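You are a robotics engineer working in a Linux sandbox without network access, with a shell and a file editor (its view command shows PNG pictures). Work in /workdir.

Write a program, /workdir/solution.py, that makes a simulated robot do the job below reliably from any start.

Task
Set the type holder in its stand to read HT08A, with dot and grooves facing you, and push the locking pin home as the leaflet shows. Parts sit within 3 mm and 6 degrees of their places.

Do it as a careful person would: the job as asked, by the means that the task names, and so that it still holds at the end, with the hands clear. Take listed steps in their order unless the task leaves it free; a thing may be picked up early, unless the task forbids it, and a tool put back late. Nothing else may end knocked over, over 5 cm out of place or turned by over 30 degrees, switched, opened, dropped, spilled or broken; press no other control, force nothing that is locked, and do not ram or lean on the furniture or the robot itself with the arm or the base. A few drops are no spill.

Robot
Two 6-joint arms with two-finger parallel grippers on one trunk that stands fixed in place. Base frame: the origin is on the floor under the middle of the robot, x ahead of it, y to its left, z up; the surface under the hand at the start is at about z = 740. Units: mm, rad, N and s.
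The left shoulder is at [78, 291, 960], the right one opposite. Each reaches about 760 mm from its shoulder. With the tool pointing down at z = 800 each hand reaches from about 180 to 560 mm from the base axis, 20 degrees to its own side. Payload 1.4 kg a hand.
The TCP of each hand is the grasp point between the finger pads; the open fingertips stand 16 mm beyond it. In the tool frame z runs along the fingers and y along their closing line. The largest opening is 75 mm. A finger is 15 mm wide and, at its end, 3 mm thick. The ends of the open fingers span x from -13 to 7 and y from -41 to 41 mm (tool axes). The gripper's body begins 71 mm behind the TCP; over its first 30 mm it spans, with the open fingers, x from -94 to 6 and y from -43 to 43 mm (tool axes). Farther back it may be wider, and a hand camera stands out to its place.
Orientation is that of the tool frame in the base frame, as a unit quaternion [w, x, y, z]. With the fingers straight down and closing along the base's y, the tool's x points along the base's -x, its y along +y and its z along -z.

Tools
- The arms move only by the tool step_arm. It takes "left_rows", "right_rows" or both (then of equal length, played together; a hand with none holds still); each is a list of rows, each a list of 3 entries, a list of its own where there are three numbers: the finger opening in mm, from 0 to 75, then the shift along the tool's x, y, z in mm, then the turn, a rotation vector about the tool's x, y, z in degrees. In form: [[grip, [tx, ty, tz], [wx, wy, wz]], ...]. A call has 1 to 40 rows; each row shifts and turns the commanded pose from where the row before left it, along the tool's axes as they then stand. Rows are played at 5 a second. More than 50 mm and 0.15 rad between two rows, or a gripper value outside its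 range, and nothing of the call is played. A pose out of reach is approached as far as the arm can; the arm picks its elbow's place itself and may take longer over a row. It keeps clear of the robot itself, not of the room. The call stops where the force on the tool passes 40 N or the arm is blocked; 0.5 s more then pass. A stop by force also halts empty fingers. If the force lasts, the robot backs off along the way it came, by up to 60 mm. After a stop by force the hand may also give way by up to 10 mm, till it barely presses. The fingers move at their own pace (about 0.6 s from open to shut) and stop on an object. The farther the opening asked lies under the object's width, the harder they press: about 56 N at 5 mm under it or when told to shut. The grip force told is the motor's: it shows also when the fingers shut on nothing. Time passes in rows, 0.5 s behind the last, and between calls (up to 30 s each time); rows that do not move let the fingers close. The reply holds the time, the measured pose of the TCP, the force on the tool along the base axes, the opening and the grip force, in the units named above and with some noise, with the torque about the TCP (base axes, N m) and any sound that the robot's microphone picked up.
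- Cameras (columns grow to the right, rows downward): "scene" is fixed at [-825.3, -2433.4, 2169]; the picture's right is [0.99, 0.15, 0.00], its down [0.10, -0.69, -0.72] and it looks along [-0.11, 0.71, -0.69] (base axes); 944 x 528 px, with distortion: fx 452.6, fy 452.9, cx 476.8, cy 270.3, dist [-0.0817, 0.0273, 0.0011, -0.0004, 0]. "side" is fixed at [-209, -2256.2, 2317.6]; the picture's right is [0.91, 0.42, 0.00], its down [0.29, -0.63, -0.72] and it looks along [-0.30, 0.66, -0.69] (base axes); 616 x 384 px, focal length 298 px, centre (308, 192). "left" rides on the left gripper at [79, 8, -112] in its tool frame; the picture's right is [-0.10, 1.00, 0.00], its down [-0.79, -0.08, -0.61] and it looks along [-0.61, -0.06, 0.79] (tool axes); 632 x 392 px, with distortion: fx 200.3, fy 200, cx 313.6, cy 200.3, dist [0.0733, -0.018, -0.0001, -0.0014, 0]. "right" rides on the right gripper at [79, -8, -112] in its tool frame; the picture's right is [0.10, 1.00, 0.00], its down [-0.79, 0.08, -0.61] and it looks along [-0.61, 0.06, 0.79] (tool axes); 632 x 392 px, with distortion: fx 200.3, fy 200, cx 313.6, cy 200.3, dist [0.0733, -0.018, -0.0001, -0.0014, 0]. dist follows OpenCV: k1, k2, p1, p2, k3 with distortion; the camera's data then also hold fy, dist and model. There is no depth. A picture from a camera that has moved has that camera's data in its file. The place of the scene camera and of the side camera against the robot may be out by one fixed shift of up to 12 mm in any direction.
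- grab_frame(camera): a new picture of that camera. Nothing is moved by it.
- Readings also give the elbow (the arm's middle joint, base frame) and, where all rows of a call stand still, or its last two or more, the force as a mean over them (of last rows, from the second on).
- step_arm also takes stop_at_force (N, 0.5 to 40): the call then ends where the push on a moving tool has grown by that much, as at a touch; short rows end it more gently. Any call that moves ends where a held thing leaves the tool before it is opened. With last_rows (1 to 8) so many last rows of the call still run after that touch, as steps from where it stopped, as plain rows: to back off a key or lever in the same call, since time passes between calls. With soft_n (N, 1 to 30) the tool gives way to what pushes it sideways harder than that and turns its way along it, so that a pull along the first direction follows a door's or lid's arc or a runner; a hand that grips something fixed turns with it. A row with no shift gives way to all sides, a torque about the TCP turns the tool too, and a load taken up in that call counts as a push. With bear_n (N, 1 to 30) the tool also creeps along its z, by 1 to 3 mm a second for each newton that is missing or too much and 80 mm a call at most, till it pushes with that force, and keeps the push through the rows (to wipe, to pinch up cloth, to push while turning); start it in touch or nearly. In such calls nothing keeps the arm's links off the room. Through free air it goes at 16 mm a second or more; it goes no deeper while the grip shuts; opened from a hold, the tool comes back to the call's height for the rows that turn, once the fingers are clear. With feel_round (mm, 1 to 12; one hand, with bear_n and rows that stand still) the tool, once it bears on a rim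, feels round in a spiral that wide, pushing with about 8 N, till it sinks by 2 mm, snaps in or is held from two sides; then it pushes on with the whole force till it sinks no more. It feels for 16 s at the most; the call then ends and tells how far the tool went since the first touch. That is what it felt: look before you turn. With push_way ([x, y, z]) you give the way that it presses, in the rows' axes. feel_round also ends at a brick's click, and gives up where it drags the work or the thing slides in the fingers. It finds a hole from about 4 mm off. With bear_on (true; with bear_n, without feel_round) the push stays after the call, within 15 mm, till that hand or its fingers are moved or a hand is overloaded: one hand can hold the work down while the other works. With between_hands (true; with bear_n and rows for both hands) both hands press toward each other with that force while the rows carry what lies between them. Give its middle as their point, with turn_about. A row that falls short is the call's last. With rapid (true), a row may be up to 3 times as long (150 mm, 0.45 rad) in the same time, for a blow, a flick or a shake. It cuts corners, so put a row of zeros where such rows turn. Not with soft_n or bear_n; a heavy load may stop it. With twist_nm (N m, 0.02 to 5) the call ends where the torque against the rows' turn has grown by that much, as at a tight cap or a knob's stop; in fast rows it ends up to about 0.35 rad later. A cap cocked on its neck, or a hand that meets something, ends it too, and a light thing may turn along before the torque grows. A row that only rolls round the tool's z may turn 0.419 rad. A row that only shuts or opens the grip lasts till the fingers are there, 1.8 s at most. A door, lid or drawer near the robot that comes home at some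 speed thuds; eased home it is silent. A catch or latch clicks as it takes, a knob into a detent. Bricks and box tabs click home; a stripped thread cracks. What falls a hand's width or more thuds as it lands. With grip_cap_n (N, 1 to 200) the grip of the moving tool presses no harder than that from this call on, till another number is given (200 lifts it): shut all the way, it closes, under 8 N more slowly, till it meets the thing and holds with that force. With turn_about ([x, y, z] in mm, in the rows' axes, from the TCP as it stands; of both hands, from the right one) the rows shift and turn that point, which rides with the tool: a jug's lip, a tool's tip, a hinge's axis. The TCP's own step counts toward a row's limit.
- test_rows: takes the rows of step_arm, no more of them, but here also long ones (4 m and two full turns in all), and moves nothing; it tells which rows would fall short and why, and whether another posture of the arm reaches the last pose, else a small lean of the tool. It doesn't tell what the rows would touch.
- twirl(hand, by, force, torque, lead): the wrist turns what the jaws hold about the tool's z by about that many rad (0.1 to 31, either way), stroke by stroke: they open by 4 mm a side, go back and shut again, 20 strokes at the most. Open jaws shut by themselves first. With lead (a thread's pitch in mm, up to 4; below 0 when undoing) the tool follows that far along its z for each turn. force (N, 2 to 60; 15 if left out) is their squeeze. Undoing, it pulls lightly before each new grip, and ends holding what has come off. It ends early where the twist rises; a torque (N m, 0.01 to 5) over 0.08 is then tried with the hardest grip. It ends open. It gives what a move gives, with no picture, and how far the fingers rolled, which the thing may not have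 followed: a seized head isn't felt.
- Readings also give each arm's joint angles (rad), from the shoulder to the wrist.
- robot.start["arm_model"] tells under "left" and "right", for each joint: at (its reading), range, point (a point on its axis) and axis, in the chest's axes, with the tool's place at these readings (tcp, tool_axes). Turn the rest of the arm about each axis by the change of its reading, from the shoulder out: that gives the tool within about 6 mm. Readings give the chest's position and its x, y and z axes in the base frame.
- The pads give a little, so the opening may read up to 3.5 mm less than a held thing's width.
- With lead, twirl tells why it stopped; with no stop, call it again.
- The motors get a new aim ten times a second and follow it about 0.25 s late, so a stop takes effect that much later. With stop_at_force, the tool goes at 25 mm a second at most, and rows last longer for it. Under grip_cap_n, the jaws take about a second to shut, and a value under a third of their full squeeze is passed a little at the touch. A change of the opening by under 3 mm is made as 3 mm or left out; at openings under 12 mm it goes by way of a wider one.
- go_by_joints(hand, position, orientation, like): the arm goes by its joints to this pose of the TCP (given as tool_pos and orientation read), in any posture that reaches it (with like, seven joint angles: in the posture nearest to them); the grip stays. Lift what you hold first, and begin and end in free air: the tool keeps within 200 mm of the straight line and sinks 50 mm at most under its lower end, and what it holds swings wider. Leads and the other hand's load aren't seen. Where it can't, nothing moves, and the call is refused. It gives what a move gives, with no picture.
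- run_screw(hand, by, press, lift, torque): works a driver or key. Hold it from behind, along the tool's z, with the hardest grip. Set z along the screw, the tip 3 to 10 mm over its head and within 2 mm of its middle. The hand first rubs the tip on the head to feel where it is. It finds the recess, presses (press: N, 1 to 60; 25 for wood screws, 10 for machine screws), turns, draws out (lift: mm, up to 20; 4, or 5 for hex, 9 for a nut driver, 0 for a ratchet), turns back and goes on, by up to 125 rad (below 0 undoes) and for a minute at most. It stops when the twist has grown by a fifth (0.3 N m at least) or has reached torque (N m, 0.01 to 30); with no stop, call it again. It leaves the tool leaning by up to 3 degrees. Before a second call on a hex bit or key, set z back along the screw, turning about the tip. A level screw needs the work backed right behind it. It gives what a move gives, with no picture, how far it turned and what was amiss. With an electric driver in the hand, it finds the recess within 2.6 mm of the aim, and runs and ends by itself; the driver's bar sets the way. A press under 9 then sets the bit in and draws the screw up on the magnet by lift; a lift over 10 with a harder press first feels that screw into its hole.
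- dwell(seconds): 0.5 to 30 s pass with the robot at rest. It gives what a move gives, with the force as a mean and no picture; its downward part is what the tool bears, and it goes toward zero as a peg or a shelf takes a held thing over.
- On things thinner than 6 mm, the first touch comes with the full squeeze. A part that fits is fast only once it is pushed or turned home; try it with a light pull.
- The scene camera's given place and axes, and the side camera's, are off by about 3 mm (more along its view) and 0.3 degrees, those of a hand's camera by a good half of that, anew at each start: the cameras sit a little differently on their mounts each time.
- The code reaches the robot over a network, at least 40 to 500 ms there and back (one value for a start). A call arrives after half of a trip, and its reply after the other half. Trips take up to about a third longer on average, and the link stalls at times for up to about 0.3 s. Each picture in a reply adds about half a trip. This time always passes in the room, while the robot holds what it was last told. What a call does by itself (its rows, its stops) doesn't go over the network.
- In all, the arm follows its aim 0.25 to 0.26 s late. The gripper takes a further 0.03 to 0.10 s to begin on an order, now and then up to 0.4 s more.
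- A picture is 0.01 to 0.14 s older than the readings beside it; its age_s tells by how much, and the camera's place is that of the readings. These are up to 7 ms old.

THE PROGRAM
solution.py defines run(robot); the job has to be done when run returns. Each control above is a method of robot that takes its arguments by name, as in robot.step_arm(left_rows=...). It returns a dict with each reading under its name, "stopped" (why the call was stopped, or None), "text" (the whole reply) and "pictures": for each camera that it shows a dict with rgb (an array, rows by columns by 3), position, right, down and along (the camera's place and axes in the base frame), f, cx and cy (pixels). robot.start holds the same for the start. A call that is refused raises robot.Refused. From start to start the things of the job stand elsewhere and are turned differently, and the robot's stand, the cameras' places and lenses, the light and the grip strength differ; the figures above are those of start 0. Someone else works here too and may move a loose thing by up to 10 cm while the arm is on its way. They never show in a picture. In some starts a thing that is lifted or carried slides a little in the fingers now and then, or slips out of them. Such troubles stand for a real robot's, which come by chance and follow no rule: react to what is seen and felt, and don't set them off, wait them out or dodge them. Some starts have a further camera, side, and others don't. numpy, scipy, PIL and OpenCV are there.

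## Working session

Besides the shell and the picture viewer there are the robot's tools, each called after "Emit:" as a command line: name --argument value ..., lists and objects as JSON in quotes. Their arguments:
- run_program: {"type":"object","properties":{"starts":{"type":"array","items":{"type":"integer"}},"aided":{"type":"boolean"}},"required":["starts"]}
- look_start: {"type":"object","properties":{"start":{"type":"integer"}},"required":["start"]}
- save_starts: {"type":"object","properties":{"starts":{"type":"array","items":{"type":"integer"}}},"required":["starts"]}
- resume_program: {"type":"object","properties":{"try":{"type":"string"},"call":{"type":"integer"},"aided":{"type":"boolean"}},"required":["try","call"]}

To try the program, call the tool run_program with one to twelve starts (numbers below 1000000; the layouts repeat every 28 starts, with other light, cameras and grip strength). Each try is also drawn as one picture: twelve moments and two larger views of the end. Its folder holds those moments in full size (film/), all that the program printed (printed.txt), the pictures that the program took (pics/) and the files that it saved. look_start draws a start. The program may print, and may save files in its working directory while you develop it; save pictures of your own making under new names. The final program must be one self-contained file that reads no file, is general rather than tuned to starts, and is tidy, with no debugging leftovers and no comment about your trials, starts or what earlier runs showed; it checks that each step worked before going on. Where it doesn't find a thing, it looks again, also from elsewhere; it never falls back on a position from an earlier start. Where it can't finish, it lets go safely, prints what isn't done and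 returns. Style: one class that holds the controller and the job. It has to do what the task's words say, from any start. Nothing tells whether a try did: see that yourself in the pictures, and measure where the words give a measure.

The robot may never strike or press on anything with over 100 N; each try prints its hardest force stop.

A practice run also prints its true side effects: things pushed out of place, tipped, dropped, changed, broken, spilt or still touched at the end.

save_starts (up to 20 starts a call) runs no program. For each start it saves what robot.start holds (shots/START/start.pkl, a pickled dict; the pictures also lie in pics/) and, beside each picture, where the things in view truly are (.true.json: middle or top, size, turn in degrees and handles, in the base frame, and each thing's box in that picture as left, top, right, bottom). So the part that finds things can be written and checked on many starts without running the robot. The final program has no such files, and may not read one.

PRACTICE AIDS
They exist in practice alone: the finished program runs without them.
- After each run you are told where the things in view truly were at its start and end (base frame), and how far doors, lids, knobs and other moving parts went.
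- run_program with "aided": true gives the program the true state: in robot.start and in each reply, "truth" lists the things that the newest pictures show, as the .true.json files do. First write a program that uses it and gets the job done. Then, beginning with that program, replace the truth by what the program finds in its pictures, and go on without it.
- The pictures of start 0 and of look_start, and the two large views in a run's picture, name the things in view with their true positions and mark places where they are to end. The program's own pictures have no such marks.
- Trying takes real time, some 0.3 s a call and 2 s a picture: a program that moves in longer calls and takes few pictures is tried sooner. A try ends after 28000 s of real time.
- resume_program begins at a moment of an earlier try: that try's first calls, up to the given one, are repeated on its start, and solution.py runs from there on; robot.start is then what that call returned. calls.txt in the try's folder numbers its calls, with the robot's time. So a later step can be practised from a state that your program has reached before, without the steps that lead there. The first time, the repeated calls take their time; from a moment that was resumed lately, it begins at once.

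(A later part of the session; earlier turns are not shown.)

```bash
cd /workdir && cat dev/build.py && cat dev/exp.py && cat dev/todo.py && cat dev/loader.py
```

```text
import glob,sys
src=''.join(open(f).read() for f in sorted(glob.glob('/workdir/src/[a-z]_*.py')))
open('/workdir/dev/sol.py','w').write(src)
if 'final' in sys.argv: open('/workdir/solution.py','w').write(src)
from dbg import *
import traceback,warnings; warnings.filterwarnings("ignore","Gimbal")
class Counted:
    def __init__(s,r,n=0): s.r=r; s.start=r.start; s.n=n; s.Refused=r.Refused; s.T={}
    def __getattr__(s,n):
        def f(**kw):
            s.n+=1; o=getattr(s.r,n)(**kw); s.last=o
            if n=='grab_frame' and o.get('truth'): s.T={NAMES.get(t['name'],t['name']):t for t in o['truth']}
            if n=='test_rows' and ('short' in o['text'] and 'no row' not in o['text'].lower()): print('   test_rows',o['text'][:200].replace(chr(10),' | '))
            if o.get('stopped'): print('   !! stopped',o['stopped'],'call',s.n)
            return o
        return f
def f1(v): return '['+' '.join(f'{x:.1f}' for x in v)+']'
KEEP=False
class X(TypeSetter):
    before=None
    def say(s,*a): print(f'[{s.robot.n} t{s.reply["clock"]:.0f}]',*a,file=LOG,flush=True)
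    def advance(s,name):
        s.ck(name); return super().advance(name)
    def ck(s,name):
        r=s.robot; s.robot=None; s.n0=r.n; rep=s.reply; s.reply={k:v for k,v in rep.items() if k not in('pictures','truth')}
        dump(s,f'/workdir/dev/ck/run/{os.getcwd().split("start")[-1]}_{rep["clock"]:.1f}.pkl'); s.robot=r
        s.say('== CK',name)
    def take_stock(s):
        if s.room: return
        super().take_stock(); s.say('stock',' '.join(f'{n}:{t.agreement:.2f}'+('' if t.sure else '?') for n,t in s.parts.items()),'unread',len(s.unread()),'stand',ps(s.stand.pose))
    def lay_down(s,h): s.say('!! lay_down'); super().lay_down(h)
    def best_plan(s,T,seats,only=None):
        p=super().best_plan(T,seats,only)
        if p: s.say('plan',T.name,p.hand,f'c{p.cost:.1f} o{p.opening:.0f}'+(f' SKEW{p.skew.round()}' if np.isfinite(p.opening) and np.any(p.skew) else ''),gdesc(p.grasp),f'low {f1(p.seat.low)}' if p.seat else 'rest '+(ps(p.rest) if p.rest is not None else 'ANY'))
        else: s.say('plan NONE',T.name,ps(T.pose))
        return p
    def shot(s,tag,views,things,centre=None,keep=False):
        if KEEP or keep: dump(Record(views=[Record(**{k:x for k,x in v.__dict__.items() if k in('pose','lens','rgb','clear','hand')}) for v in views],things=things,others=s.others(*things),truth=s.robot.T.get(things[0].name),before=X.before,hue={h:a.hue for h,a in s.arms.items()},tools={h:s.tool(h) for h in HANDS},stand=s.stand.pose),f'{s.robot.n:03d}_{tag}.pkl')
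        grid([draw(v,things,size=400,centre=centre or things[0],pad=22,others=s.others(*things),dots=tag!='insp',gain=1.6 if tag=='insp' else 1) for v in views],3,f'{s.robot.n:03d}_{tag}.png')
    def check_place(s,hand,T,reach):
        X.before=b=T.pose
        try: return super().check_place(hand,T,reach)
        finally: s.shot('place',[X.seen],[T]); s.say('  place',f'm{X.seen.matches}',f1(twist_between(X.seen.reckoned@inv(s.arms[hand].mount),X.seen.pose@inv(s.arms[hand].mount))*[1,1,1,57,57,57]),f'a{T.agreement:.2f} n{T.samples:.0f}',f1(twist_between(b,T.pose)*[1,1,1,57,57,57]))
    all=[]; log=None
    def look(s,hand): s.__class__.seen=super().look(hand); X.all=X.all[-3:]+[s.seen]; X.log is not None and X.log.append(s.seen); return s.seen
    def two_views(s,*a):
        V=super().two_views(*a); X.V=V
        if len(V)<2: s.say('  ONE VIEW'); s.keep('oneview',a)
        return V
    def keep(s,tag,extra=None):
        r=s.robot; s.robot=None; s.reply={k:v for k,v in s.reply.items() if k not in('pictures','truth')}
        dump((s,extra),f'{r.n:03d}_{tag}.pkl'); s.robot=r
    def measure_grip(s,hand,points,axis,anchored,*a):
        T=s.arms[hand].held; b=T.grip; X.before=T.pose; g=super().measure_grip(hand,points,axis,anchored,*a)
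        s.say('  grip',f'w{s.opening(hand)} a{T.agreement:.2f}','anch',*[f'{getattr(v,"agreement",0):.2f}/{v.matches}' for v in X.V],'slip',f1(twist_between(b,T.grip)*[1,1,1,57,57,57]),'corr',f1(twist_between(T.grip,g)*[1,1,1,57,57,57]))
        T.pose=s.tool(hand)@g; s.shot('grip',X.V,[T]+(s.fixed if anchored else [])); return g
    seat=None
    def play(s,hand,aims):
        try: super().play(hand,aims)
        except Trouble: s.say('PLAY',ps(aims[-1]),s.reply['stopped'],[l for l in s.reply['text'].split(chr(10)) if 'reach' in l],s.arm_gap(hand,[s.tool(hand)])); raise
    def follow(s,hand,poses,force=np.zeros(3),*a,**k):
        super().follow(hand,poses,force,*a,**k); T=s.arms[hand].held
        if sys._getframe(1).f_code.co_name=='push': s.say('    push',len(poses),f1(force),f1(sys._getframe(2).f_locals['tip']()[:3,3]),s.reply[hand+'_ft_force'])
        if X.seat and T and np.any(force):
            g=sys._getframe(2).f_locals.get('grip',T.grip); P=inv(X.seat.hole)@s.tool(hand)@g@X.seat.foot
            X.stages.append(f1(apply(P,X.seat.low)-X.seat.low)+f'{np.array(s.reply[hand+"_ft_force"])@X.seat.hole[:3,2]:.0f}')
    def lead_in(s,hand,T,seat,grip):
        X.stages=[]; X.seat=seat; ok=None
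        try: ok=super().lead_in(hand,T,seat,grip); return ok
        finally: s.say('  lead',ok,' '.join(X.stages).replace('  ',' ').replace('[ ','[')); X.seat=None
    def let_go(s,hand):
        T=s.arms[hand].held; f=sys._getframe(1)
        if f.f_code.co_name=='set_down': s.say('  down',f.f_locals['depth'],f"{s.tool(hand)[2,3]-f.f_locals['tool'][2,3]:.1f}")
        super().let_go(hand)
    def find_bore(s,hand,seat,grip):
        n=s.robot.n; ok=super().find_bore(hand,seat,grip); s.say('  bore',ok is not None,'calls',s.robot.n-n,f1((inv(seat.hole)@s.tool(hand)@grip@seat.foot)[:3,3])); return ok
    def drive(s,hand,seat,grip):
        n=s.robot.n; super().drive(hand,seat,grip); s.say('  drive calls',s.robot.n-n,f1((inv(seat.hole)@s.tool(hand)@grip@seat.foot)[:3,3]))
    def check_seat(s,T,seat,views):
        X.all=list(views)
        try: super().check_seat(T,seat,views)
        finally:
            t=s.robot.T.get(T.name); s.say('  seat',f'a{T.agreement:.2f}',[round(float(v.agreement),2) for v in X.all],f1(twist_between(seat_pose(seat,-seat.depth),T.pose)*[1,1,1,57,57,57]),t and (t['centre'],t['yaw'],t['tilt']) or '')
            s.shot('seat',X.all,[T]+[o for o in s.fixed if o is not T])
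    def find(s,name):
        super().find(name); s.say('  find',name,name in s.parts and ps(s.parts[name].pose),'unread',len(s.unread()))
    def inspect(s,T):
        X.log=[]; r=super().inspect(T); V=X.log; X.log=None
        if V:
            s.shot('insp',V,[T],keep=True); s.say('  elev',[int(np.degrees(np.arcsin(unit(v.pose[:3,3]-T.pose[:3,3])[2]))) for v in V],[int(norm(v.pose[:3,3]-T.pose[:3,3])) for v in V])
        s.say('  inspect',T.name,r,f'a{T.agreement:.2f} e{getattr(T,"evidence",0):.0f}',ps(T.pose)); return r
    def attempt(s,action,*a):
        def logged(*a):
            try: return action(*a)
            except Trouble as e: s.say('!!',e); raise
            except Exception: s.say('!!!! EXC'); traceback.print_exc(file=LOG); raise
        if action==s.recover:
            try: logged()
            except Exception: pass
        else: super().attempt(logged,*a)
def run(robot):
    global T0,LOG; T0=time.time(); LOG=open('log.txt','w'); out=sys.stdout; sys.stdout=open('prints.txt','w') if 'work' in open('/workdir/dev/todo.py').read() else LOG
    if robot.start.get('clock',0)>0:
        F=glob.glob(f'/workdir/dev/ck/run/{os.getcwd().split("start")[-1]}_*.pkl'); c=robot.start['clock']; gap=lambda f:abs(float(f.split('_')[-1][:-4])-c)
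        best=min(map(gap,F)); f=max([f for f in F if gap(f)<best+1.5],key=os.path.getmtime); print('resume',c,f)
        j=undump(f); j.__dict__.setdefault('shifted',[]); j.__dict__.setdefault('rested',[]); j.surveys=j.surveys if isinstance(j.surveys,list) else []; j.robot=Counted(robot,j.n0); j.note(robot.start); [(a.masks.clear(),a.__dict__.setdefault('stops',0)) for a in j.arms.values()]
    else: j=X(Counted(robot))
    try: exec(open('/workdir/dev/todo.py').read(),{**globals(),'j':j})
    except Exception: traceback.print_exc(file=LOG)
    j.say('end',round(time.time()-T0)); sys.stdout=out
j.work()
import sys
sys.path.insert(0,'/workdir/dev')
from exp import run
```

```bash
cd /workdir && cat src/a_geom.py src/b_cam.py
```

```text
"""Sets the type holder in its stand to read HT08A and locks it with the pin."""
from contextlib import contextmanager
from functools import lru_cache
from itertools import combinations, product

import cv2
import numpy as np
from scipy import ndimage, sparse
from scipy.linalg import hadamard
from scipy.spatial import ConvexHull, cKDTree
from scipy.spatial.transform import Rotation

TABLE = 740.0
SHOULDER_Z = 960.0
HANDS = ("left", "right")
EX, EY, EZ = np.eye(3)


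class Record:
    """Named values that belong together."""

    def __init__(self, **values):
        vars(self).update(values)


# ---------------------------------------------------------------- frames

def unit(v):
    v = np.asarray(v, float)
    return v / (np.linalg.norm(v, axis=-1, keepdims=True) + 1e-12)


def norm(v):
    return np.linalg.norm(v, axis=-1)


def shift(x=0.0, y=0.0, z=0.0):
    x, y, z = np.broadcast_arrays(x, y, z)
    M = np.zeros(x.shape + (4, 4)) + np.eye(4)
    M[..., 0, 3], M[..., 1, 3], M[..., 2, 3] = x, y, z
    return M


def spin(axis, angle):
    """Turn(s) by angle (rad) about coordinate axis 0, 1 or 2."""
    angle = np.asarray(angle, float)
    i, j = (axis + 1) % 3, (axis + 2) % 3
    M = np.zeros(angle.shape + (4, 4)) + np.eye(4)
    M[..., i, i] = M[..., j, j] = np.cos(angle)
    M[..., j, i] = np.sin(angle)
    M[..., i, j] = -np.sin(angle)
    return M


def rx(degrees):
    return spin(0, np.radians(degrees))


def ry(degrees):
    return spin(1, np.radians(degrees))


def rz(degrees):
    return spin(2, np.radians(degrees))


def frame(R, p=(0, 0, 0)):
    M = np.eye(4)
    M[:3, :3], M[:3, 3] = R, p
    return M


def axes_frame(axes, p):
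    u, _, v = np.linalg.svd(np.array(axes, float).T)
    return frame(u @ v, p)


def rotation(vector):
    return cv2.Rodrigues(np.array(vector, float).reshape(3, 1))[0]


def rotation_vector(R):
    return Rotation.from_matrix(R[..., :3, :3]).as_rotvec()


def angle_between(A, B):
    """Degrees of turn between frames."""
    trace = np.sum(A[..., :3, :3] * B[..., :3, :3], axis=(-1, -2))
    return np.degrees(np.arccos(np.clip((trace - 1) / 2, -1, 1)))


def inv(M):
    return np.linalg.inv(M)


def apply(M, P):
    return np.asarray(P, float) @ np.swapaxes(M[..., :3, :3], -1, -2) + (
        M[:3, 3] if M.ndim == 2 else M[..., None, :3, 3])


def twisted(M, x):
    """M shifted by x[:3] and turned about its own origin by x[3:], both in base axes."""
    return frame(rotation(x[3:6]) @ M[:3, :3], M[:3, 3] + x[:3])


def twist_between(A, B):
    return np.r_[B[:3, 3] - A[:3, 3], rotation_vector(B[:3, :3] @ A[:3, :3].T)]


def between(A, B, count):
    """So many frames evenly on the way from A to B, the last being B."""
    return [twisted(A, twist_between(A, B) * i / count) for i in range(1, count + 1)]


def leaning(x, y, z, yaw=0, forward=0, sideways=0):
    """Tool pose(s) with the fingers down, leaning forward and sideways, then turned."""
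    return shift(x, y, z) @ rz(yaw) @ ry(-np.asarray(forward)) @ rx(sideways) @ ry(180)


def lattice(*ranges):
    return np.stack(np.meshgrid(*ranges, indexing="ij"), axis=-1).reshape(-1, len(ranges))


def skew(w):
    return np.cross(np.eye(3), w[..., None, :])


# ---------------------------------------------------------------- the arms

JOINT_AXES = (2, 1, 1, 1, 0, 2)


def arm_geometry(model):
    """Link offsets and joint ranges of an arm; every joint is zero with the arm straight up."""
    used = [0, 1, 3, 4, 5, 6]
    point = np.array(model["point"])[used] + SHOULDER_Z * EZ
    axis = unit(np.array(model["axis"])[used])
    tool = axes_frame(model["tool_axes"], np.array(model["tcp"]) + SHOULDER_Z * EZ)
    wrist = point[4] + axis[4] * ((point[5] - point[4]) @ axis[4])
    lengths = norm(np.diff(np.vstack([point[1:4], wrist]), axis=0))
    links = [np.r_[point[0, :2], point[1, 2]], norm((point[1] - point[0])[:2]) * EX,
             *(lengths[:, None] * EZ), 0 * EZ, -apply(inv(tool), wrist)]
    arm = Record(links=np.array(links), limits=np.tile([-9.0, 9.0], (6, 1)))
    q = solve_joints(arm, tool)[0]
    sign = np.sign(np.sum(joint_axes(link_frames(arm, q)) * axis, axis=1))
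    play = np.array(model["range"])[used] - np.array(model["at"])[used, None]
    arm.limits = np.sort(q[:, None] + sign[:, None] * play, axis=1)
    arm.limits[2, 0] = 0.25  # a straight elbow can't be steered
    return arm


def link_frames(arm, q):
    """The frames of the six joints and of the tool."""
    M, frames = np.eye(4), []
    for i, axis in enumerate(JOINT_AXES):
        M = M @ shift(*arm.links[i]) @ spin(axis, q[..., i])
        frames.append(M)
    return np.stack(frames + [M @ shift(*arm.links[6])], axis=-3)


def tool_pose(arm, q):
    return link_frames(arm, q)[..., 6, :, :]


def joint_axes(frames):
    return np.stack([frames[..., i, :3, a] for i, a in enumerate(JOINT_AXES)], axis=-2)


def jacobian(frames, point):
    axes = joint_axes(frames)
    return np.vstack([np.cross(axes, point - frames[:6, :3, 3]).T, axes.T])


def solve_joints(arm, M):
    """Joint angles for tool pose(s) M and their margin (rad) to the limits, < 0 out of reach."""
    wrist = M[..., :3, 3] - M[..., :3, :3] @ arm.links[6] - arm.links[0]
    turn = np.arctan2(wrist[..., 1], wrist[..., 0])
    R = spin(2, -turn) @ M
    pitch = np.arctan2(R[..., 0, 2], R[..., 2, 2]) % (2 * np.pi)
    upper, fore, hand = arm.links[2:5, 2]
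    out = norm(wrist[..., :2]) - arm.links[1, 0] - hand * np.sin(pitch)
    up = wrist[..., 2] - hand * np.cos(pitch)
    cosine = (out ** 2 + up ** 2 - upper ** 2 - fore ** 2) / (2 * upper * fore)
    elbow = np.arccos(np.clip(cosine, -1, 1))
    shoulder = np.arctan2(out, up) - np.arctan2(fore * np.sin(elbow), upper + fore * np.cos(elbow))
    q = np.stack([turn, shoulder, elbow, pitch - shoulder - elbow,
                  -np.arcsin(np.clip(R[..., 1, 2], -1, 1)),
                  np.arctan2(R[..., 1, 0], R[..., 1, 1])], axis=-1)
    margin = np.minimum(q - arm.limits[:, 0], arm.limits[:, 1] - q).min(axis=-1)
    return q, np.minimum(margin, 4 * (0.97 - cosine))


def gravity_load(frames):
    """Rough torque (N m) of the arm's weight on each joint."""
    p = frames[:, :3, 3]
    masses = [(1.5, (p[1] + p[2]) / 2, 2), (1.0, (p[2] + p[3]) / 2, 3), (0.4, p[3], 4),
              (0.4, p[4], 5), (0.9, apply(frames[6], [-30, 0, -95]), 6)]
    axes = joint_axes(frames)
    return sum(9.81e-3 * kg * np.sum(np.cross(at - p[:6], -EZ) * axes, axis=1) * (np.arange(6) < n)
               for kg, at, n in masses)


def read_pose(reply, hand):
    w, x, y, z = reply[hand + "_orientation"]
    return frame(Rotation.from_quat([x, y, z, w]).as_matrix(), reply[hand + "_tool_pos"])


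# ---------------------------------------------------------------- cameras

def camera_pose(picture):
    return axes_frame([picture["right"], picture["down"], picture["along"]], picture["position"])


def lens_of(picture):
    return Record(f=np.array([picture["f"], picture.get("fy", picture["f"])]),
                  centre=np.array([picture["cx"], picture["cy"]]),
                  dist=list(picture.get("dist", [0] * 5))[:4], size=picture["rgb"].shape[1::-1])


def distort(lens, x, y):
    k1, k2, p1, p2 = lens.dist
    r2 = x * x + y * y
    gain = 1 + r2 * (k1 + k2 * r2)
    return (x * gain + 2 * p1 * x * y + p2 * (r2 + 2 * x * x),
            y * gain + 2 * p2 * x * y + p1 * (r2 + 2 * y * y))


def to_pixels(lens, Q):
    """Pixels of points in the camera's frame; far outside the picture if it can't see them."""
    z = np.maximum(Q[..., 2], 1e-3)
    x, y = np.clip(Q[..., 0] / z, -9, 9), np.clip(Q[..., 1] / z, -9, 9)
    uv = np.stack(distort(lens, x, y), axis=-1) * lens.f.astype(x.dtype) + lens.centre.astype(x.dtype)
    uv[(z < 1) | (x * x + y * y > 3.6)] = -1000
    return uv.astype(np.float32)


def project(view, P):
    return to_pixels(view.lens, (P - view.pose[:3, 3]) @ view.pose[:3, :3])


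def to_rays(lens, uv):
    target = (np.asarray(uv, float) - lens.centre) / lens.f
    xy = target.copy()
    for _ in range(8):
        xy += 0.9 * (target - np.stack(distort(lens, xy[..., 0], xy[..., 1]), axis=-1))
    return np.concatenate([xy, np.ones(xy.shape[:-1] + (1,))], axis=-1)


def rays(view, uv):
    return unit(to_rays(view.lens, uv) @ view.pose[:3, :3].T)


def at_height(view, uv, z):
    d = rays(view, uv)
    return view.pose[:3, 3] + d * ((z - view.pose[2, 3]) / np.minimum(d[..., 2], -1e-3))[..., None]


def sample(image, uv, how=cv2.INTER_LINEAR):
    """Picture values at any array of pixel places; 0 outside."""
    flat = np.asarray(uv, np.float32).reshape(-1, 2)
    padded = np.zeros((len(flat) // 512 * 512 + 512, 2), np.float32)
    padded[:len(flat)] = flat
    values = cv2.remap(image, padded.reshape(-1, 512, 2), None, how)
    return values.reshape((-1,) + image.shape[2:])[:len(flat)].reshape(uv.shape[:-1] + image.shape[2:])


def lookup(mask, uv):
    return sample(mask, uv, cv2.INTER_NEAREST)


def blur(image, sigma):
    return cv2.GaussianBlur(np.asarray(image, np.float32), (0, 0), sigma)


def erode(mask, size):
    return cv2.erode(mask.astype(np.uint8), np.ones((size, size), np.uint8))


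def dilate(mask, size):
    return cv2.dilate(mask.astype(np.uint8), np.ones((size, size), np.uint8))


def peak_offset(before, peak, after):
    return 0.5 * (before - after) / (before - 2 * peak + after - 1e-9)


# ---------------------------------------------------------------- self-calibration
# An arm's errors, six numbers each: joint offsets, camera mount, sag under load, backlash and the place of its base.

USUAL_ERRORS = np.radians([0] * 12 + [0, 0.04, 0.02, 0.5, 0.5, 0.5] + [-0.06] * 6 + [0] * 6)
ERROR_SPREAD = np.r_[np.radians([2.0] * 6), [1.2] * 3, np.radians([0.2] * 3), np.radians([0.01, 0.04, 0.05, 0.3, 0.3, 0.3]),
                     np.radians([0.05] * 6), [3.0] * 3, np.radians([0.3, 1.2, 0.01])]
JOINT_SCATTER = np.radians([0.04, 0.04, 0.04, 0.08, 0.08, 0.08])
PATCH = 16  # cells from the middle of a patch of table to its rim


def joint_error(arm, load, lag):
    return arm.errors[:6] + arm.errors[12:18] * load + arm.errors[18:24] * lag


def base_error(arm):
    base = shift(*arm.links[0])
    return twisted(base, arm.errors[24:]) @ inv(base)


def true_mount(arm):
    return arm.mount @ frame(rotation(arm.errors[9:12]), arm.errors[6:9])


def place_view(arm, view):
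    """Puts the view where the arm's errors say; gives the derivatives by them and by the joints."""
    frames = base_error(arm) @ link_frames(arm, view.q + joint_error(arm, view.load, view.lag) + view.scatter)
    view.tool = frames[6]
    view.pose = view.tool @ true_mount(arm)
    by_joint = jacobian(frames, view.pose[:3, 3])
    by_mount = np.kron(np.eye(2), view.pose[:3, :3])
    by_base = np.eye(6)
    by_base[:3, 3:] = -skew(view.pose[:3, 3] - arm.links[0])
    return np.hstack([by_joint, by_mount, by_joint * view.load, by_joint * view.lag, by_base]), by_joint


@lru_cache(maxsize=1)
def ground_grid(cell):
    x, y = np.meshgrid(np.arange(120, 750, cell), np.arange(-330, 470, cell), indexing="ij")
    return np.stack([x, y, np.full_like(x, TABLE)], axis=-1).astype(np.float32)


def table_grain(view, cell):
    """The mottle of the table's top as a view shows it, on a grid, and the share of each patch that shows."""
    ground, eye = ground_grid(cell), view.pose[:3, 3]
    uv = project(view, ground)
    mask = (lookup(view.table, uv) * (norm(ground - eye) < 2.2 * (eye[2] - TABLE))).astype(np.float32)
    shade = sample(view.shade, uv) * mask
    fine, coarse = (blur(shade, s) / (blur(mask, s) + 1e-4) for s in (0.8, 4))
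    return Record(cell=cell, mottle=np.clip(fine - coarse, -0.04, 0.04) * mask, mask=mask,
                  cover=cv2.blur(mask, (2 * PATCH + 1,) * 2))


def table_map(views, cell=1.5):
    """The grain of the whole table."""
    mottle, count = 0, 0
    for view in views:
        grain = table_grain(view, cell)
        mottle, count = mottle + grain.mottle, count + grain.mask
    return Record(cell=cell, mottle=mottle / np.maximum(count, 1), cover=cv2.blur(np.minimum(count, 1), (2 * PATCH + 1,) * 2))


def match_grains(first, second, reach, step):
    """Where patches of the first grain lie in it and in the second."""
    ground, rim, pairs = ground_grid(first.cell), PATCH + reach, []
    spots = rim + step * np.argwhere(first.cover[rim:-rim:step, rim:-rim:step] > 0.8)
    for a, b in spots[second.cover[spots[:, 0], spots[:, 1]] > 0.6]:
        score = cv2.matchTemplate(second.mottle[a - rim:a + rim + 1, b - rim:b + rim + 1],
                                  first.mottle[a - PATCH:a + PATCH + 1, b - PATCH:b + PATCH + 1], cv2.TM_CCORR_NORMED)
        _, best, _, (v, u) = cv2.minMaxLoc(score)
        if best > 0.65 and 0 < u < 2 * reach and 0 < v < 2 * reach:
            off = [u + peak_offset(*score[u - 1:u + 2, v]) - reach, v + peak_offset(*score[u, v - 1:v + 2]) - reach, 0]
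            pairs.append([ground[a, b], ground[a, b] + first.cell * np.array(off)])
    return np.swapaxes(np.reshape(pairs, (-1, 2, 3)), 0, 1)


def match_table(views, reach, cell, step):
    """Rows (view, view, ray, ray) that meet on the same spot of the table's top."""
    grains, matches = [table_grain(view, cell) for view in views], []
    for i, j in combinations(range(len(views)), 2):
        seen = [apply(inv(views[k].pose), P) for k, P in zip((i, j), match_grains(grains[i], grains[j], reach, step))]
        matches.append(np.c_[np.tile([i, j], (len(seen[0]), 1)), seen[0], seen[1]])
    return np.vstack(matches)


def landing(poses, ray):
    """Where rays of cameras at these poses meet the table, and the derivatives by the cameras' twists."""
    d = (poses[..., :3, :3] @ ray[..., None])[..., 0]
    way = d * ((TABLE - poses[..., 2, 3]) / d[:, 2])[:, None]
    along = np.eye(2, 3) - (d[:, :2] / d[:, 2:])[:, :, None] * EZ
    return (poses[..., :3, 3] + way)[:, :2], np.concatenate([along, -along @ skew(way)], axis=2)


def align(view, table):
    """Corrects a view's place by the map of the table's grain."""
    reckoned, x, prior = view.pose, np.zeros(6), spread(3, 0.7)
    for reach, step, sigma in ((10, 16, 3.0), (4, 12, 1.0)):
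        seen, mapped = match_grains(table_grain(view, table.cell), table, reach, step)
        ray = apply(inv(view.pose), seen)
        for _ in range(6 if len(seen) > 3 else 0):
            at, J = landing(view.pose, ray)
            miss = at - mapped[:, :2]
            weight, J = np.repeat(1 / (sigma ** 2 + 2 * norm(miss) ** 2), 2), J.reshape(-1, 6)
            x -= np.linalg.solve(J.T @ (weight[:, None] * J) + prior, J.T @ (weight * miss.ravel()) + prior @ x)
            view.pose = twisted(reckoned, x)
    view.matches = len(seen)


def adjust_errors(arms, views, matches, sigma):
    """Fits the arms' errors to the matches, which miss by about sigma (mm)."""
    n, count = len(matches), len(views)
    first, second = matches[:, 0].astype(int), matches[:, 1].astype(int)
    usual = np.r_[USUAL_ERRORS, USUAL_ERRORS, np.zeros(6 * count)]
    prior = 1 / np.r_[ERROR_SPREAD, ERROR_SPREAD, np.tile(JOINT_SCATTER, count)] ** 2
    columns = np.c_[first[:, None] * 6 + np.arange(6), second[:, None] * 6 + np.arange(6)]
    for _ in range(8):
        chain = np.zeros((6 * count, len(prior)))
        for i, view in enumerate(views):
            rows, k = slice(6 * i, 6 * i + 6), 30 * HANDS.index(view.hand)
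            chain[rows, k:k + 30], chain[rows, 60 + 6 * i:66 + 6 * i] = place_view(arms[view.hand], view)
        poses = np.array([view.pose for view in views])
        (a, Ja), (b, Jb) = landing(poses[first], matches[:, 2:5]), landing(poses[second], matches[:, 5:8])
        height = (poses[first, 2, 3] + poses[second, 2, 3] - 2 * TABLE)[:, None]
        scale = 540 / height / sigma
        miss = (a - b) * scale
        J = np.concatenate([Ja, -Jb], axis=2) * scale[:, :, None]
        J[:, :, [2, 8]] -= (miss / height)[:, :, None]
        J = sparse.csr_matrix((J.ravel(), (np.repeat(np.arange(2 * n), 12), np.repeat(columns, 2, 0).ravel())),
                              shape=(2 * n, 6 * count))
        weight = np.repeat(1 / (1 + norm(miss) ** 2), 2)
        x = np.concatenate([arms[hand].errors for hand in HANDS] + [view.scatter for view in views])
        H = chain.T @ (J.T @ sparse.diags(weight) @ J).toarray() @ chain + np.diag(prior)
        x -= np.linalg.solve(H, chain.T @ (J.T @ (weight * miss.ravel())) + prior * (x - usual))
        arms["left"].errors, arms["right"].errors = x[:30], x[30:60]
        for view, scatter in zip(views, x[60:].reshape(-1, 6)):
            view.scatter = scatter
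    for view in views:
        place_view(arms[view.hand], view)
```

```bash
cd /workdir && cat src/c_hand.py src/d_shape.py
```

```text
# ---------------------------------------------------------------- the hand's own shape

# A finger from tip to root: z, far edge in x, thickness (tool frame, mm).
FINGER = np.array([(15, -7, 3), (0, -20, 5.5), (-13, -33, 8), (-32, -56, 16), (-42, -87, 20),
                   (-53, -96, 25), (-70, -96, 25)])
FINGER_BACK = 7.0
HAND_BOXES = [((-95, -44, -101), (7, 44, -68)), ((-80, -36, -145), (-8, 36, -101)),
              ((-8, -24, -135), (70, 24, -112)), ((64, -30, -146), (101, 30, -101)),
              ((-82, -40, -205), (-6, 40, -145))]
HAND_OUTLINE = np.array([((-96, -62, -205), (7, 62, -32)), ((-56, -54, -32), (7, 54, 15)),
                         ((7, -30, -146), (101, 30, -101))], float)
TRUNK = np.array([((-110, -490, 799), (150, 490, 860)), ((-110, -40, 860), (-20, 40, 1500)),
                  ((20, 240, 860), (135, 350, 1020)), ((20, -350, 860), (135, -240, 1020))], float)
# The robot's own guard keeps about these balls on the hand (centre, radius) out of the trunk's first box.
GUARD_BALLS = np.array([(-41, 0, -83, 82), (-29, 0, -38, 71), (67, 0, -125, 36)], float)


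def spaced(a, b, gap):
    return np.linspace(a, b, max(2, int(np.ceil(np.max(np.abs(np.subtract(b, a))) / gap)) + 1))


def box_skin(low, high, gap):
    P = np.stack(np.meshgrid(*[spaced(a, b, gap) for a, b in zip(low, high)]), axis=-1).reshape(-1, 3)
    return P[np.any((P == low) | (P == high), axis=1)]


@lru_cache(maxsize=None)
def hand_pieces(opening, gap=10.0):
    """Points on the convex pieces of a hand."""
    pieces = []
    for side in (-1, 1):
        for a, b in zip(FINGER, FINGER[1:]):
            fine = gap * (0.6 if b[0] > -20 else 1.2)
            pieces.append(np.array([(x, side * (opening / 2 + y), z)
                                    for z, edge, thick in spaced(a, b, 1.5 * fine)
                                    for x in spaced(edge, FINGER_BACK, fine) for y in (0, thick)]))
    return pieces + [box_skin(low, high, 1.6 * gap) for low, high in HAND_BOXES]


@lru_cache(maxsize=None)
def hand_points(opening):
    """Points on a hand and the room to allow round each."""
    P = np.unique(np.vstack(hand_pieces(opening, 9.0)[:4] + hand_pieces(opening, 9.0)[6:10]
                            + hand_pieces(opening, 14.0)[4:6] + hand_pieces(opening, 14.0)[10:]), axis=0)
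    return P, np.interp(P[:, 2], (-70, -10, 5), (7, 2, 0))


def box_distance(P, boxes):
    """How far points lie outside the nearest of some boxes."""
    d = np.abs(P[..., None, :] - boxes.mean(axis=1)) - (boxes[:, 1] - boxes[:, 0]) / 2
    return (norm(np.maximum(d, 0)) + np.minimum(d.max(axis=-1), 0)).min(axis=-1)


def fill_hull(mask, uv):
    uv = uv[uv[:, 0] > -900]
    if len(uv) > 2:
        cv2.fillConvexPoly(mask, cv2.convexHull(np.round(uv).astype(np.int32)), 1)


def own_hand_mask(lens, mount, opening):
    mask = np.zeros(lens.size[::-1], np.uint8)
    for piece in hand_pieces(opening, 7.0)[:-3]:
        fill_hull(mask, to_pixels(lens, apply(inv(mount), piece)))
    return dilate(mask, 5)


def arm_beads(frames):
    """Centres and radii of balls that cover an arm from the shoulder to the wrist."""
    p = frames[..., :3, 3]
    t = np.linspace(0, 1, 6)[:, None]
    beads = [p[..., i, None, :] * (1 - t) + p[..., i + 1, None, :] * t for i in (1, 2)]
    return np.concatenate(beads + [p[..., 4:5, :]], axis=-2), np.r_[[50.0] * 6, 62, 60, 55, 50, 45, 42, 45]


def other_arm_mask(view, frames, opening):
    mask = np.zeros(view.lens.size[::-1], np.uint8)
    for piece in hand_pieces(round(opening)):
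        fill_hull(mask, project(view, apply(frames[6], piece)))
    ball = unit(box_skin((-1, -1, -1), (1, 1, 1), 0.5))
    for centre, radius in zip(*arm_beads(frames)):
        fill_hull(mask, project(view, centre + radius * ball))
    return dilate(mask, 5)


# ---------------------------------------------------------------- colours

def add_colours(view):
    logs = np.log(blur(view.rgb, 0.8) + 3)
    view.shade = logs.mean(axis=2)
    logs = blur(logs, 0.8)
    view.hue = logs[..., :2] - logs[..., 1:]


def table_pixels(view):
    x, y = np.meshgrid(np.arange(200, 620, 5), np.arange(-200, 380, 5))
    uv = project(view, np.stack([x, y, 0 * x + TABLE], axis=-1).reshape(-1, 3))
    return uv[lookup(view.clear, uv) > 0]


def table_hue(views):
    """The commonest hue over the work area."""
    hues = np.vstack([sample(view.hue, table_pixels(view)) for view in views])
    hue = np.median(hues, axis=0)
    for _ in range(6):
        hue = hues[np.all(np.abs(hues - hue) < [0.04, 0.06], axis=1)].mean(axis=0)
    return hue


UNSEEN, BARE, WOOD, BLACK, BRASS, RED, OTHER, KNOWN = range(8)


def mark_table(view, hue):
    """Sorts the pixels by colour."""
    tint = view.hue - hue.astype(np.float32)
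    warm, yellow = tint[..., 0], tint[..., 1]
    like = (np.abs(warm) < 0.06) & (np.abs(yellow) < 0.085) & (view.shade > np.log(40)) & (view.clear > 0)
    view.table = erode(dilate(erode(like, 5), 5), 5)
    view.bright = np.median(view.shade[view.table > 0]) if view.table.any() else np.log(120)
    view.grey = view.rgb.mean(axis=2, dtype=np.float32) / np.float32(np.exp(view.bright))
    light = view.shade - view.bright
    steep = norm(np.dstack(np.gradient(view.shade))) > 0.055
    gloss = (yellow < -0.1) & (warm - 0.4 * yellow > 0.045) & (warm < 0.08) & (light < 0)
    black = erode(dilate(view.clear * ((light < -0.95) | (erode(gloss, 2) > 0)), 5), 5)
    view.kinds = (view.clear * np.select(
        [black > 0, warm > 0.75, (yellow > 0.45) & (yellow > 2 * warm + 0.15), (warm > 0.12) & (yellow > 0.1),
         dilate(erode(like & ~steep & (light > -0.6), 3), 3) > 0],
        [BLACK, RED, BRASS, WOOD, BARE], OTHER)).astype(np.uint8)


# ---------------------------------------------------------------- the parts' shapes
# Seen from the front, x runs to the right, y to the back and z up. An edge sample holds its
# point, its direction, the normals of its two faces and, if known, the way to its darker side.

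TYPE_HALF = np.array([7.0, 7.0, 21.5])
HEAD_HALF = np.array([47.0, 13.5, 13.5])
SHANK_RADIUS, HOLDER_HEIGHT = 9.0, 67.0
SLOT_PITCH, SLOT_HALF, SLOT_DEPTH = 17.1, 7.3, 20.0
PIN_HOLE = np.array([47.0, -8.0, -10.7])
PIN_SHAFT, PIN_HEAD, PIN_HEAD_RADIUS = 90.0, 18.0, 7.0
PLATE, SEAT, RAILS = 7.6, 48.5, 53.0


def edge(a, b, first, second, dark=(0, 0, 0), gap=2.5):
    a, b = np.array(a, float), np.array(b, float)
    length = norm(b - a)
    count = max(1, round((length - 2) / gap))
    along = 1 + (np.arange(count) + 0.5) * (length - 2) / count
    return np.array([[a + unit(b - a) * t, unit(b - a), first, second, dark] for t in along])


def box_edges(low, high, skip=(), dark=False, gap=2.5):
    """The edges of a box but those of the faces (axis, 0 for low or 1 for high) in skip."""
    corners, edges = np.array([low, high], float), []
    for k in range(3):
        i, j = (k + 1) % 3, (k + 2) % 3
        for a, b in ((0, 0), (0, 1), (1, 0), (1, 1)):
            if (i, a) not in skip and (j, b) not in skip:
                ends = corners.copy()
                ends[:, i], ends[:, j] = corners[a, i], corners[b, j]
                first, second = np.eye(3)[i] * (2 * a - 1), np.eye(3)[j] * (2 * b - 1)
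                edges.append(edge(*ends, first, second, -dark * unit(first + second), gap))
    return np.vstack(edges)


def ring(centre, normal, radius, rim=False, dark=False):
    u = unit(np.cross(normal, [0.3, 0.5, 0.8]))
    angles = np.linspace(0, 2 * np.pi, int((3 + 3 * rim) * radius), endpoint=False)
    spokes = np.outer(np.cos(angles), u) + np.outer(np.sin(angles), np.cross(normal, u))
    return np.array([[centre + radius * d, np.cross(normal, d), normal, d if rim else normal,
                      -dark * unit(d + rim * normal)] for d in spokes])


def make_shape(edges, boxes, rods=(), hiding=None):
    """boxes enclose the thing; the first `hiding` of them also hide what is behind them.

    A rod has two ends, a radius, and 1 if it is darker than its surroundings or -1 if lighter."""
    lines = [edge(a, b, EZ, -EZ, gap=5) for a, b, radius, _ in rods if radius < 3]
    return Record(edges=np.vstack(edges), sketch=np.vstack([np.vstack(edges)[::3], *lines]), rods=rods,
                  boxes=np.array(boxes, float), hiding=np.array(boxes[:hiding], float),
                  radius=norm(np.abs(boxes).max(axis=(0, 1))),
                  skin=np.vstack([box_skin(*box, 7.0) for box in boxes]))


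def sighting(shape, pose, name=None):
    """A thing at a pose. It is sure once its name and the way it faces are known."""
    return Record(shape=shape, pose=pose, name=name, sure=False, inspected=False, lifted=False,
                  tally=0, evidence=0, agreement=0)


def block_shape(length, depth, height):
    box = (-length / 2, -depth / 2, 0), (length / 2, depth / 2, height)
    return make_shape([box_edges(*box, [(2, 0)], gap=4)], [box])


def holder_shape():
    head = (-HEAD_HALF - [0, 0, 13.5], HEAD_HALF - [0, 0, 13.5])
    edges = [box_edges(*head, gap=3.5), ring([0, -13.5, -11], -EY, 5), ring(PIN_HOLE, EX, 4)]
    for slot in range(-2, 3):
        for out in (EX, EY, -EX, -EY):
            middle, half = slot * SLOT_PITCH * EX + SLOT_HALF * out, SLOT_HALF * np.cross(EZ, out)
            edges.append(edge(middle - half, middle + half, EZ, EZ, -out, 3.5))
    return make_shape(edges, [head, ((-9, -9, -HOLDER_HEIGHT), (9, 9, -27))],
                      [((0, 0, -62), (0, 0, -29), SHANK_RADIUS, 0)], hiding=1)


def stand_shape():
    plate, body = ((-61.5, -36.5, 0), (61.5, 36.5, PLATE)), ((-34, -21.5, PLATE), (34, 21.5, SEAT))
    rails = [((-34, y, SEAT), (34, y + 7.5, RAILS)) for y in (-21.5, 14)]
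    edges = [box_edges(*plate, [(2, 0)], gap=5), box_edges(*body, [(2, 1)], gap=4),
             ring(SEAT * EZ, EZ, 9.55, dark=True), ring([0, -21.5, 35.3], -EY, 5)]
    edges += [box_edges(*rail, [(2, 0)], gap=5) for rail in rails]
    for side in (-1, 1):
        edges += [edge([34 * side, -14, SEAT], [34 * side, 14, SEAT], side * EX, EZ, gap=4),
                  ring([50 * side, 0, PLATE + 1], EZ, 5.5)]
    bolts = [((x - 6, -6, PLATE), (x + 6, 6, PLATE + 5)) for x in (-50, 50)]
    return make_shape(edges, [plate, body, *rails, *bolts], hiding=4)


def pin_shape():
    head = ((0, -7, -7), (PIN_HEAD, 7, 7))
    return make_shape([ring(0 * EX, -EX, 7, rim=True, dark=True), ring(PIN_HEAD * EX, EX, 7, rim=True, dark=True)],
                      [((0, -5, -5), (PIN_HEAD, 5, 5)), head, ((-PIN_SHAFT, -2.5, -2.5), (0, 2.5, 2.5))],
                      [((-84, 0, 0), (-1, 0, 0), 1.9, -1), ((0, 0, 0), (PIN_HEAD, 0, 0), 7.0, 1)], hiding=1)


TYPE = make_shape([box_edges(-TYPE_HALF, TYPE_HALF, dark=True)], [(-TYPE_HALF, TYPE_HALF)])
HOLDER, STAND, PIN = holder_shape(), stand_shape(), pin_shape()
TYPE_BLOCK, HOLDER_BLOCK = block_shape(176, 84, 16), block_shape(68, 68, 38)


def behind(P, eye, boxes):
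    """Which points a box hides from the eye."""
    way = eye - P
    way = np.where(np.abs(way) < 1e-6, 1e-6, way)
    a, b = (boxes[:, None, 0] + 0.3 - P) / way, (boxes[:, None, 1] - 0.3 - P) / way
    enter, leave = np.minimum(a, b).max(axis=2), np.maximum(a, b).min(axis=2)
    return np.any((leave > np.maximum(enter, 0)) & (enter < 1), axis=0)


def in_sight(view, P, others):
    seen = lookup(view.clear, project(view, P)) > 0
    for other in others:
        back = inv(other.pose)
        seen &= ~behind(apply(back, P), apply(back, view.pose[:3, 3]), other.shape.hiding)
    return seen


def facing(edges, eye):
    """Which edge samples show to the eye(s); those of a dark thing only on its outline."""
    toward = unit(eye[..., None, :] - edges[:, 0])
    first, second = np.sum(toward * edges[:, 2], axis=-1), np.sum(toward * edges[:, 3], axis=-1)
    outline_only = edges[:, 4].any(axis=1) & np.any(edges[:, 2] != edges[:, 3], axis=1)
    return np.where(outline_only, first * second < 0, np.maximum(first, second) > 0.12)


def outline(shape, pose, view, others=()):
    """Points, directions and darker sides of the edges that a view shows, in the base frame."""
    eye = apply(inv(pose), view.pose[:3, 3])
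    edges = [shape.edges[facing(shape.edges, eye)]]
    for a, b, radius, dark in shape.rods:
        axis = edge(a, b, EZ, EZ, gap=3.0 if dark < 1 else 1.3)
        across = eye - a - axis[0, 1] * ((eye - a) @ axis[0, 1])
        near = min(radius / norm(across), 1)
        for side in (-1, 1):
            out = near * unit(across) + side * np.sqrt(1 - near ** 2) * np.cross(axis[0, 1], unit(across))
            edges.append(axis + np.outer((radius, 0, 0, 0, -dark), out))
    edges = np.vstack(edges)
    edges = edges[~behind(edges[:, 0], eye, shape.hiding)]
    P = apply(pose, edges[:, 0])
    seen = in_sight(view, P, others)
    return P[seen], edges[seen, 1] @ pose[:3, :3].T, edges[seen, 4] @ pose[:3, :3].T


def silhouette(view, things, grow=0):
    mask = np.zeros_like(view.clear)
    for thing in things:
        for box in thing.shape.boxes:
            fill_hull(mask, project(view, apply(thing.pose, box_skin(*box, 30.0))))
    return dilate(mask, 2 * grow + 1)


# ---------------------------------------------------------------- fitting shapes to pictures

DARK_SIDE = np.array([(0.6, 0.6, 0.6), (0.6, 0.6, -1.2)])  # a dark thing has less light or, if it shines, less yellow


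def add_edges(view):
    """The picture's grain, and its edge directions as doubled angles, sharp and blurred."""
    view.smooth = blur(view.rgb, 0.6)
    view.grain = 3 + 3 * np.median(norm(view.smooth[:170:2, 2::2] - view.smooth[:170:2, 1:-1:2]))
    dv, du = np.gradient(view.smooth, axis=(0, 1))
    uu, vv, uv = (np.sum(a * b, axis=2) for a, b in ((du, du), (dv, dv), (du, dv)))
    power = uu + vv
    field = np.dstack([vv - uu, -2 * uv]) / (np.maximum(power, 2 * blur(power, 1.5)) + view.grain ** 2)[..., None]
    field = (field * view.clear[..., None]).astype(np.float32)
    view.fields = [field, blur(field, 1.5)]


def fit_for(shape, views):
    """The views to fit a shape in. For the pin they show blue over red: brass dark, steel light and no shadows."""
    if shape is not PIN:
        return views
    for view in views:
        if not hasattr(view, "tinted"):
            smooth = blur(view.rgb, 0.7) + 5
            view.tinted = Record(lens=view.lens, clear=view.clear,
                                 rgb=np.dstack([150 * np.minimum(smooth[..., 2] / smooth[..., 0], 1.3)] * 3))
            add_edges(view.tinted)
        view.tinted.pose = view.pose
    return [view.tinted for view in views]


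def doubled(along):
    along = unit(along)
    return np.stack([along[..., 0] ** 2 - along[..., 1] ** 2, 2 * along[..., 0] * along[..., 1]], axis=-1)


def outlines(things, view, others=()):
    parts = [outline(detailed(t), t.pose, view, [o for o in (*things, *others) if o is not t]) for t in things]
    return [np.vstack(column) for column in zip(*parts)]


def best_offset(things, views, offsets, others=()):
    """The offset that lays the things' edges best on those of the pictures."""
    total = np.zeros(len(offsets))
    for view in views:
        P, directions, _ = outlines(things, view, others)
        if len(P):
            along = doubled(project(view, P + 0.5 * directions) - project(view, P))
            total += np.sum(sample(view.fields[0], project(view, P + offsets[:, None])) * along, axis=(1, 2))
    return offsets[np.argmax(total * (1 - 0.15 * (norm(offsets) / norm(offsets).max()) ** 2))]


def across_view(view, point, reach, step=0.7):
    """Offsets of a point at right angles to the line of sight."""
    sight = unit(point - view.pose[:3, 3])
    u = unit(np.cross(sight, view.pose[:3, 0]))
    steps = np.arange(-round(reach / step), round(reach / step) + 1) * step
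    return lattice(steps, steps) @ np.array([u, np.cross(sight, u)])


def find_edges(view, P, directions, darker, reach):
    """For each sample: the picture's normal, the way along it to the edge, the edge's weight."""
    uv = project(view, P)
    along = unit(project(view, P + 0.5 * directions) - uv)
    normal = along[:, ::-1] * [-1, 1]
    steps = np.arange(-reach - 1, reach + 1.01, 0.5)
    across = uv[:, None] + normal[:, None] * steps[:, None]
    profile = sum(sample(view.smooth, across + k * along[:, None], cv2.INTER_CUBIC) for k in (-0.7, 0.7)) / 2
    slope = profile[:, 2:] - profile[:, :-2]
    sense = np.sign(np.sum((project(view, P + darker) - uv) * normal, axis=1))[:, None]
    darkening = np.max(-sense[..., None] * slope @ DARK_SIDE.T, axis=2, initial=0)
    strength = np.where(darker.any(axis=1)[:, None], darkening, norm(slope))
    inner, steps = strength[:, 1:-1], steps[2:-2]
    peaks = (inner >= strength[:, :-2]) & (inner > strength[:, 2:])
    merit = peaks * inner / (inner + 2 * view.grain) * np.exp(-(steps / reach) ** 2)
    best, rows = merit.argmax(axis=1), np.arange(len(P))
    peak = strength[rows, best + 1]
    offset = steps[best] + np.clip(0.5 * peak_offset(strength[rows, best], peak, strength[rows, best + 2]), -0.3, 0.3)
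    return normal, offset, (merit.max(axis=1) > 0) * peak ** 2 / (peak ** 2 + view.grain ** 2)


def spread(move, degrees, axes=np.eye(4)):
    """The information matrix of a pose known within so many mm and degrees along some axes."""
    R = np.kron(np.eye(2), axes[:3, :3])
    return R @ np.diag(1 / np.r_[np.ones(3) * move, np.ones(3) * np.radians(degrees)] ** 2) @ R.T


LOOSE, RESTING = spread(10, 12), spread((10, 10, 0.5), (0.3, 0.3, 12))


def fit(things, views, prior=LOOSE, start=(0, 0, 0), reaches=(4, 3, 2, 2, 1.5, 1.5), others=(), wobble=0.5):
    """The twist that lays things, moved as one, on the pictures' edges; the share and number of edge samples.

    wobble is the expected shift (pixels) of each picture as a whole."""
    x, agreement = np.r_[start, 0.0, 0.0, 0.0], 0.0
    for reach in reaches:
        H, g = prior, -prior @ x
        moved = twisted(things[0].pose, x)
        placed = [sighting(detailed(t), moved @ inv(things[0].pose) @ t.pose) for t in things]
        agreeing, total = 0.0, 10.0
        for view in views:
            P, directions, darker = outlines(placed, view, others)
            if len(P) < 6:
                continue
            normal, offset, weight = find_edges(view, P, directions, darker, reach)
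            agreeing, total = agreeing + np.sum(weight * np.exp(-offset ** 2)), total + len(P)
            uv = project(view, P)
            slope = np.stack([np.sum((project(view, P + 0.5 * d) - uv) * normal, axis=1) * 2 for d in np.eye(3)], 1)
            J = np.c_[slope, np.cross(P - moved[:3, 3], slope), normal]
            weight = weight / (1 + (offset / (0.3 * reach)) ** 2) / 0.6 ** 2
            A, b = J.T @ (weight[:, None] * J), J.T @ (weight * offset)
            own = A[:6, 6:] @ np.linalg.inv(A[6:, 6:] + np.eye(2) / wobble ** 2)
            H, g = H + A[:6, :6] - own @ A[6:, :6], g + b[:6] - own @ b[6:]
        x, agreement = x + np.linalg.solve(H, g), agreeing / total
    return x, agreement, total


def refit(thing, views, prior=LOOSE, offsets=None, others=(), **options):
    views = fit_for(thing.shape, views)
    start = (0, 0, 0) if offsets is None else best_offset([thing], views, offsets, others)
    x, thing.agreement, thing.samples = fit([thing], views, prior, start, others=others, **options)
    thing.pose = twisted(thing.pose, x)
    return thing


def anchor(view, things, others=()):
    """Corrects a view's place by things whose places are known; gives whether they showed well enough."""
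    start = best_offset(things, [view], across_view(view, things[0].pose[:3, 3], 8), others)
    x, view.agreement, samples = fit(things, [view], spread(2, 0.4), start, (2, 2, 1.5, 1.5), others, wobble=0.01)
    if view.agreement < 0.25 or samples < 70:
        return False
    view.pose = things[0].pose @ inv(twisted(things[0].pose, x)) @ view.pose
    return True
```

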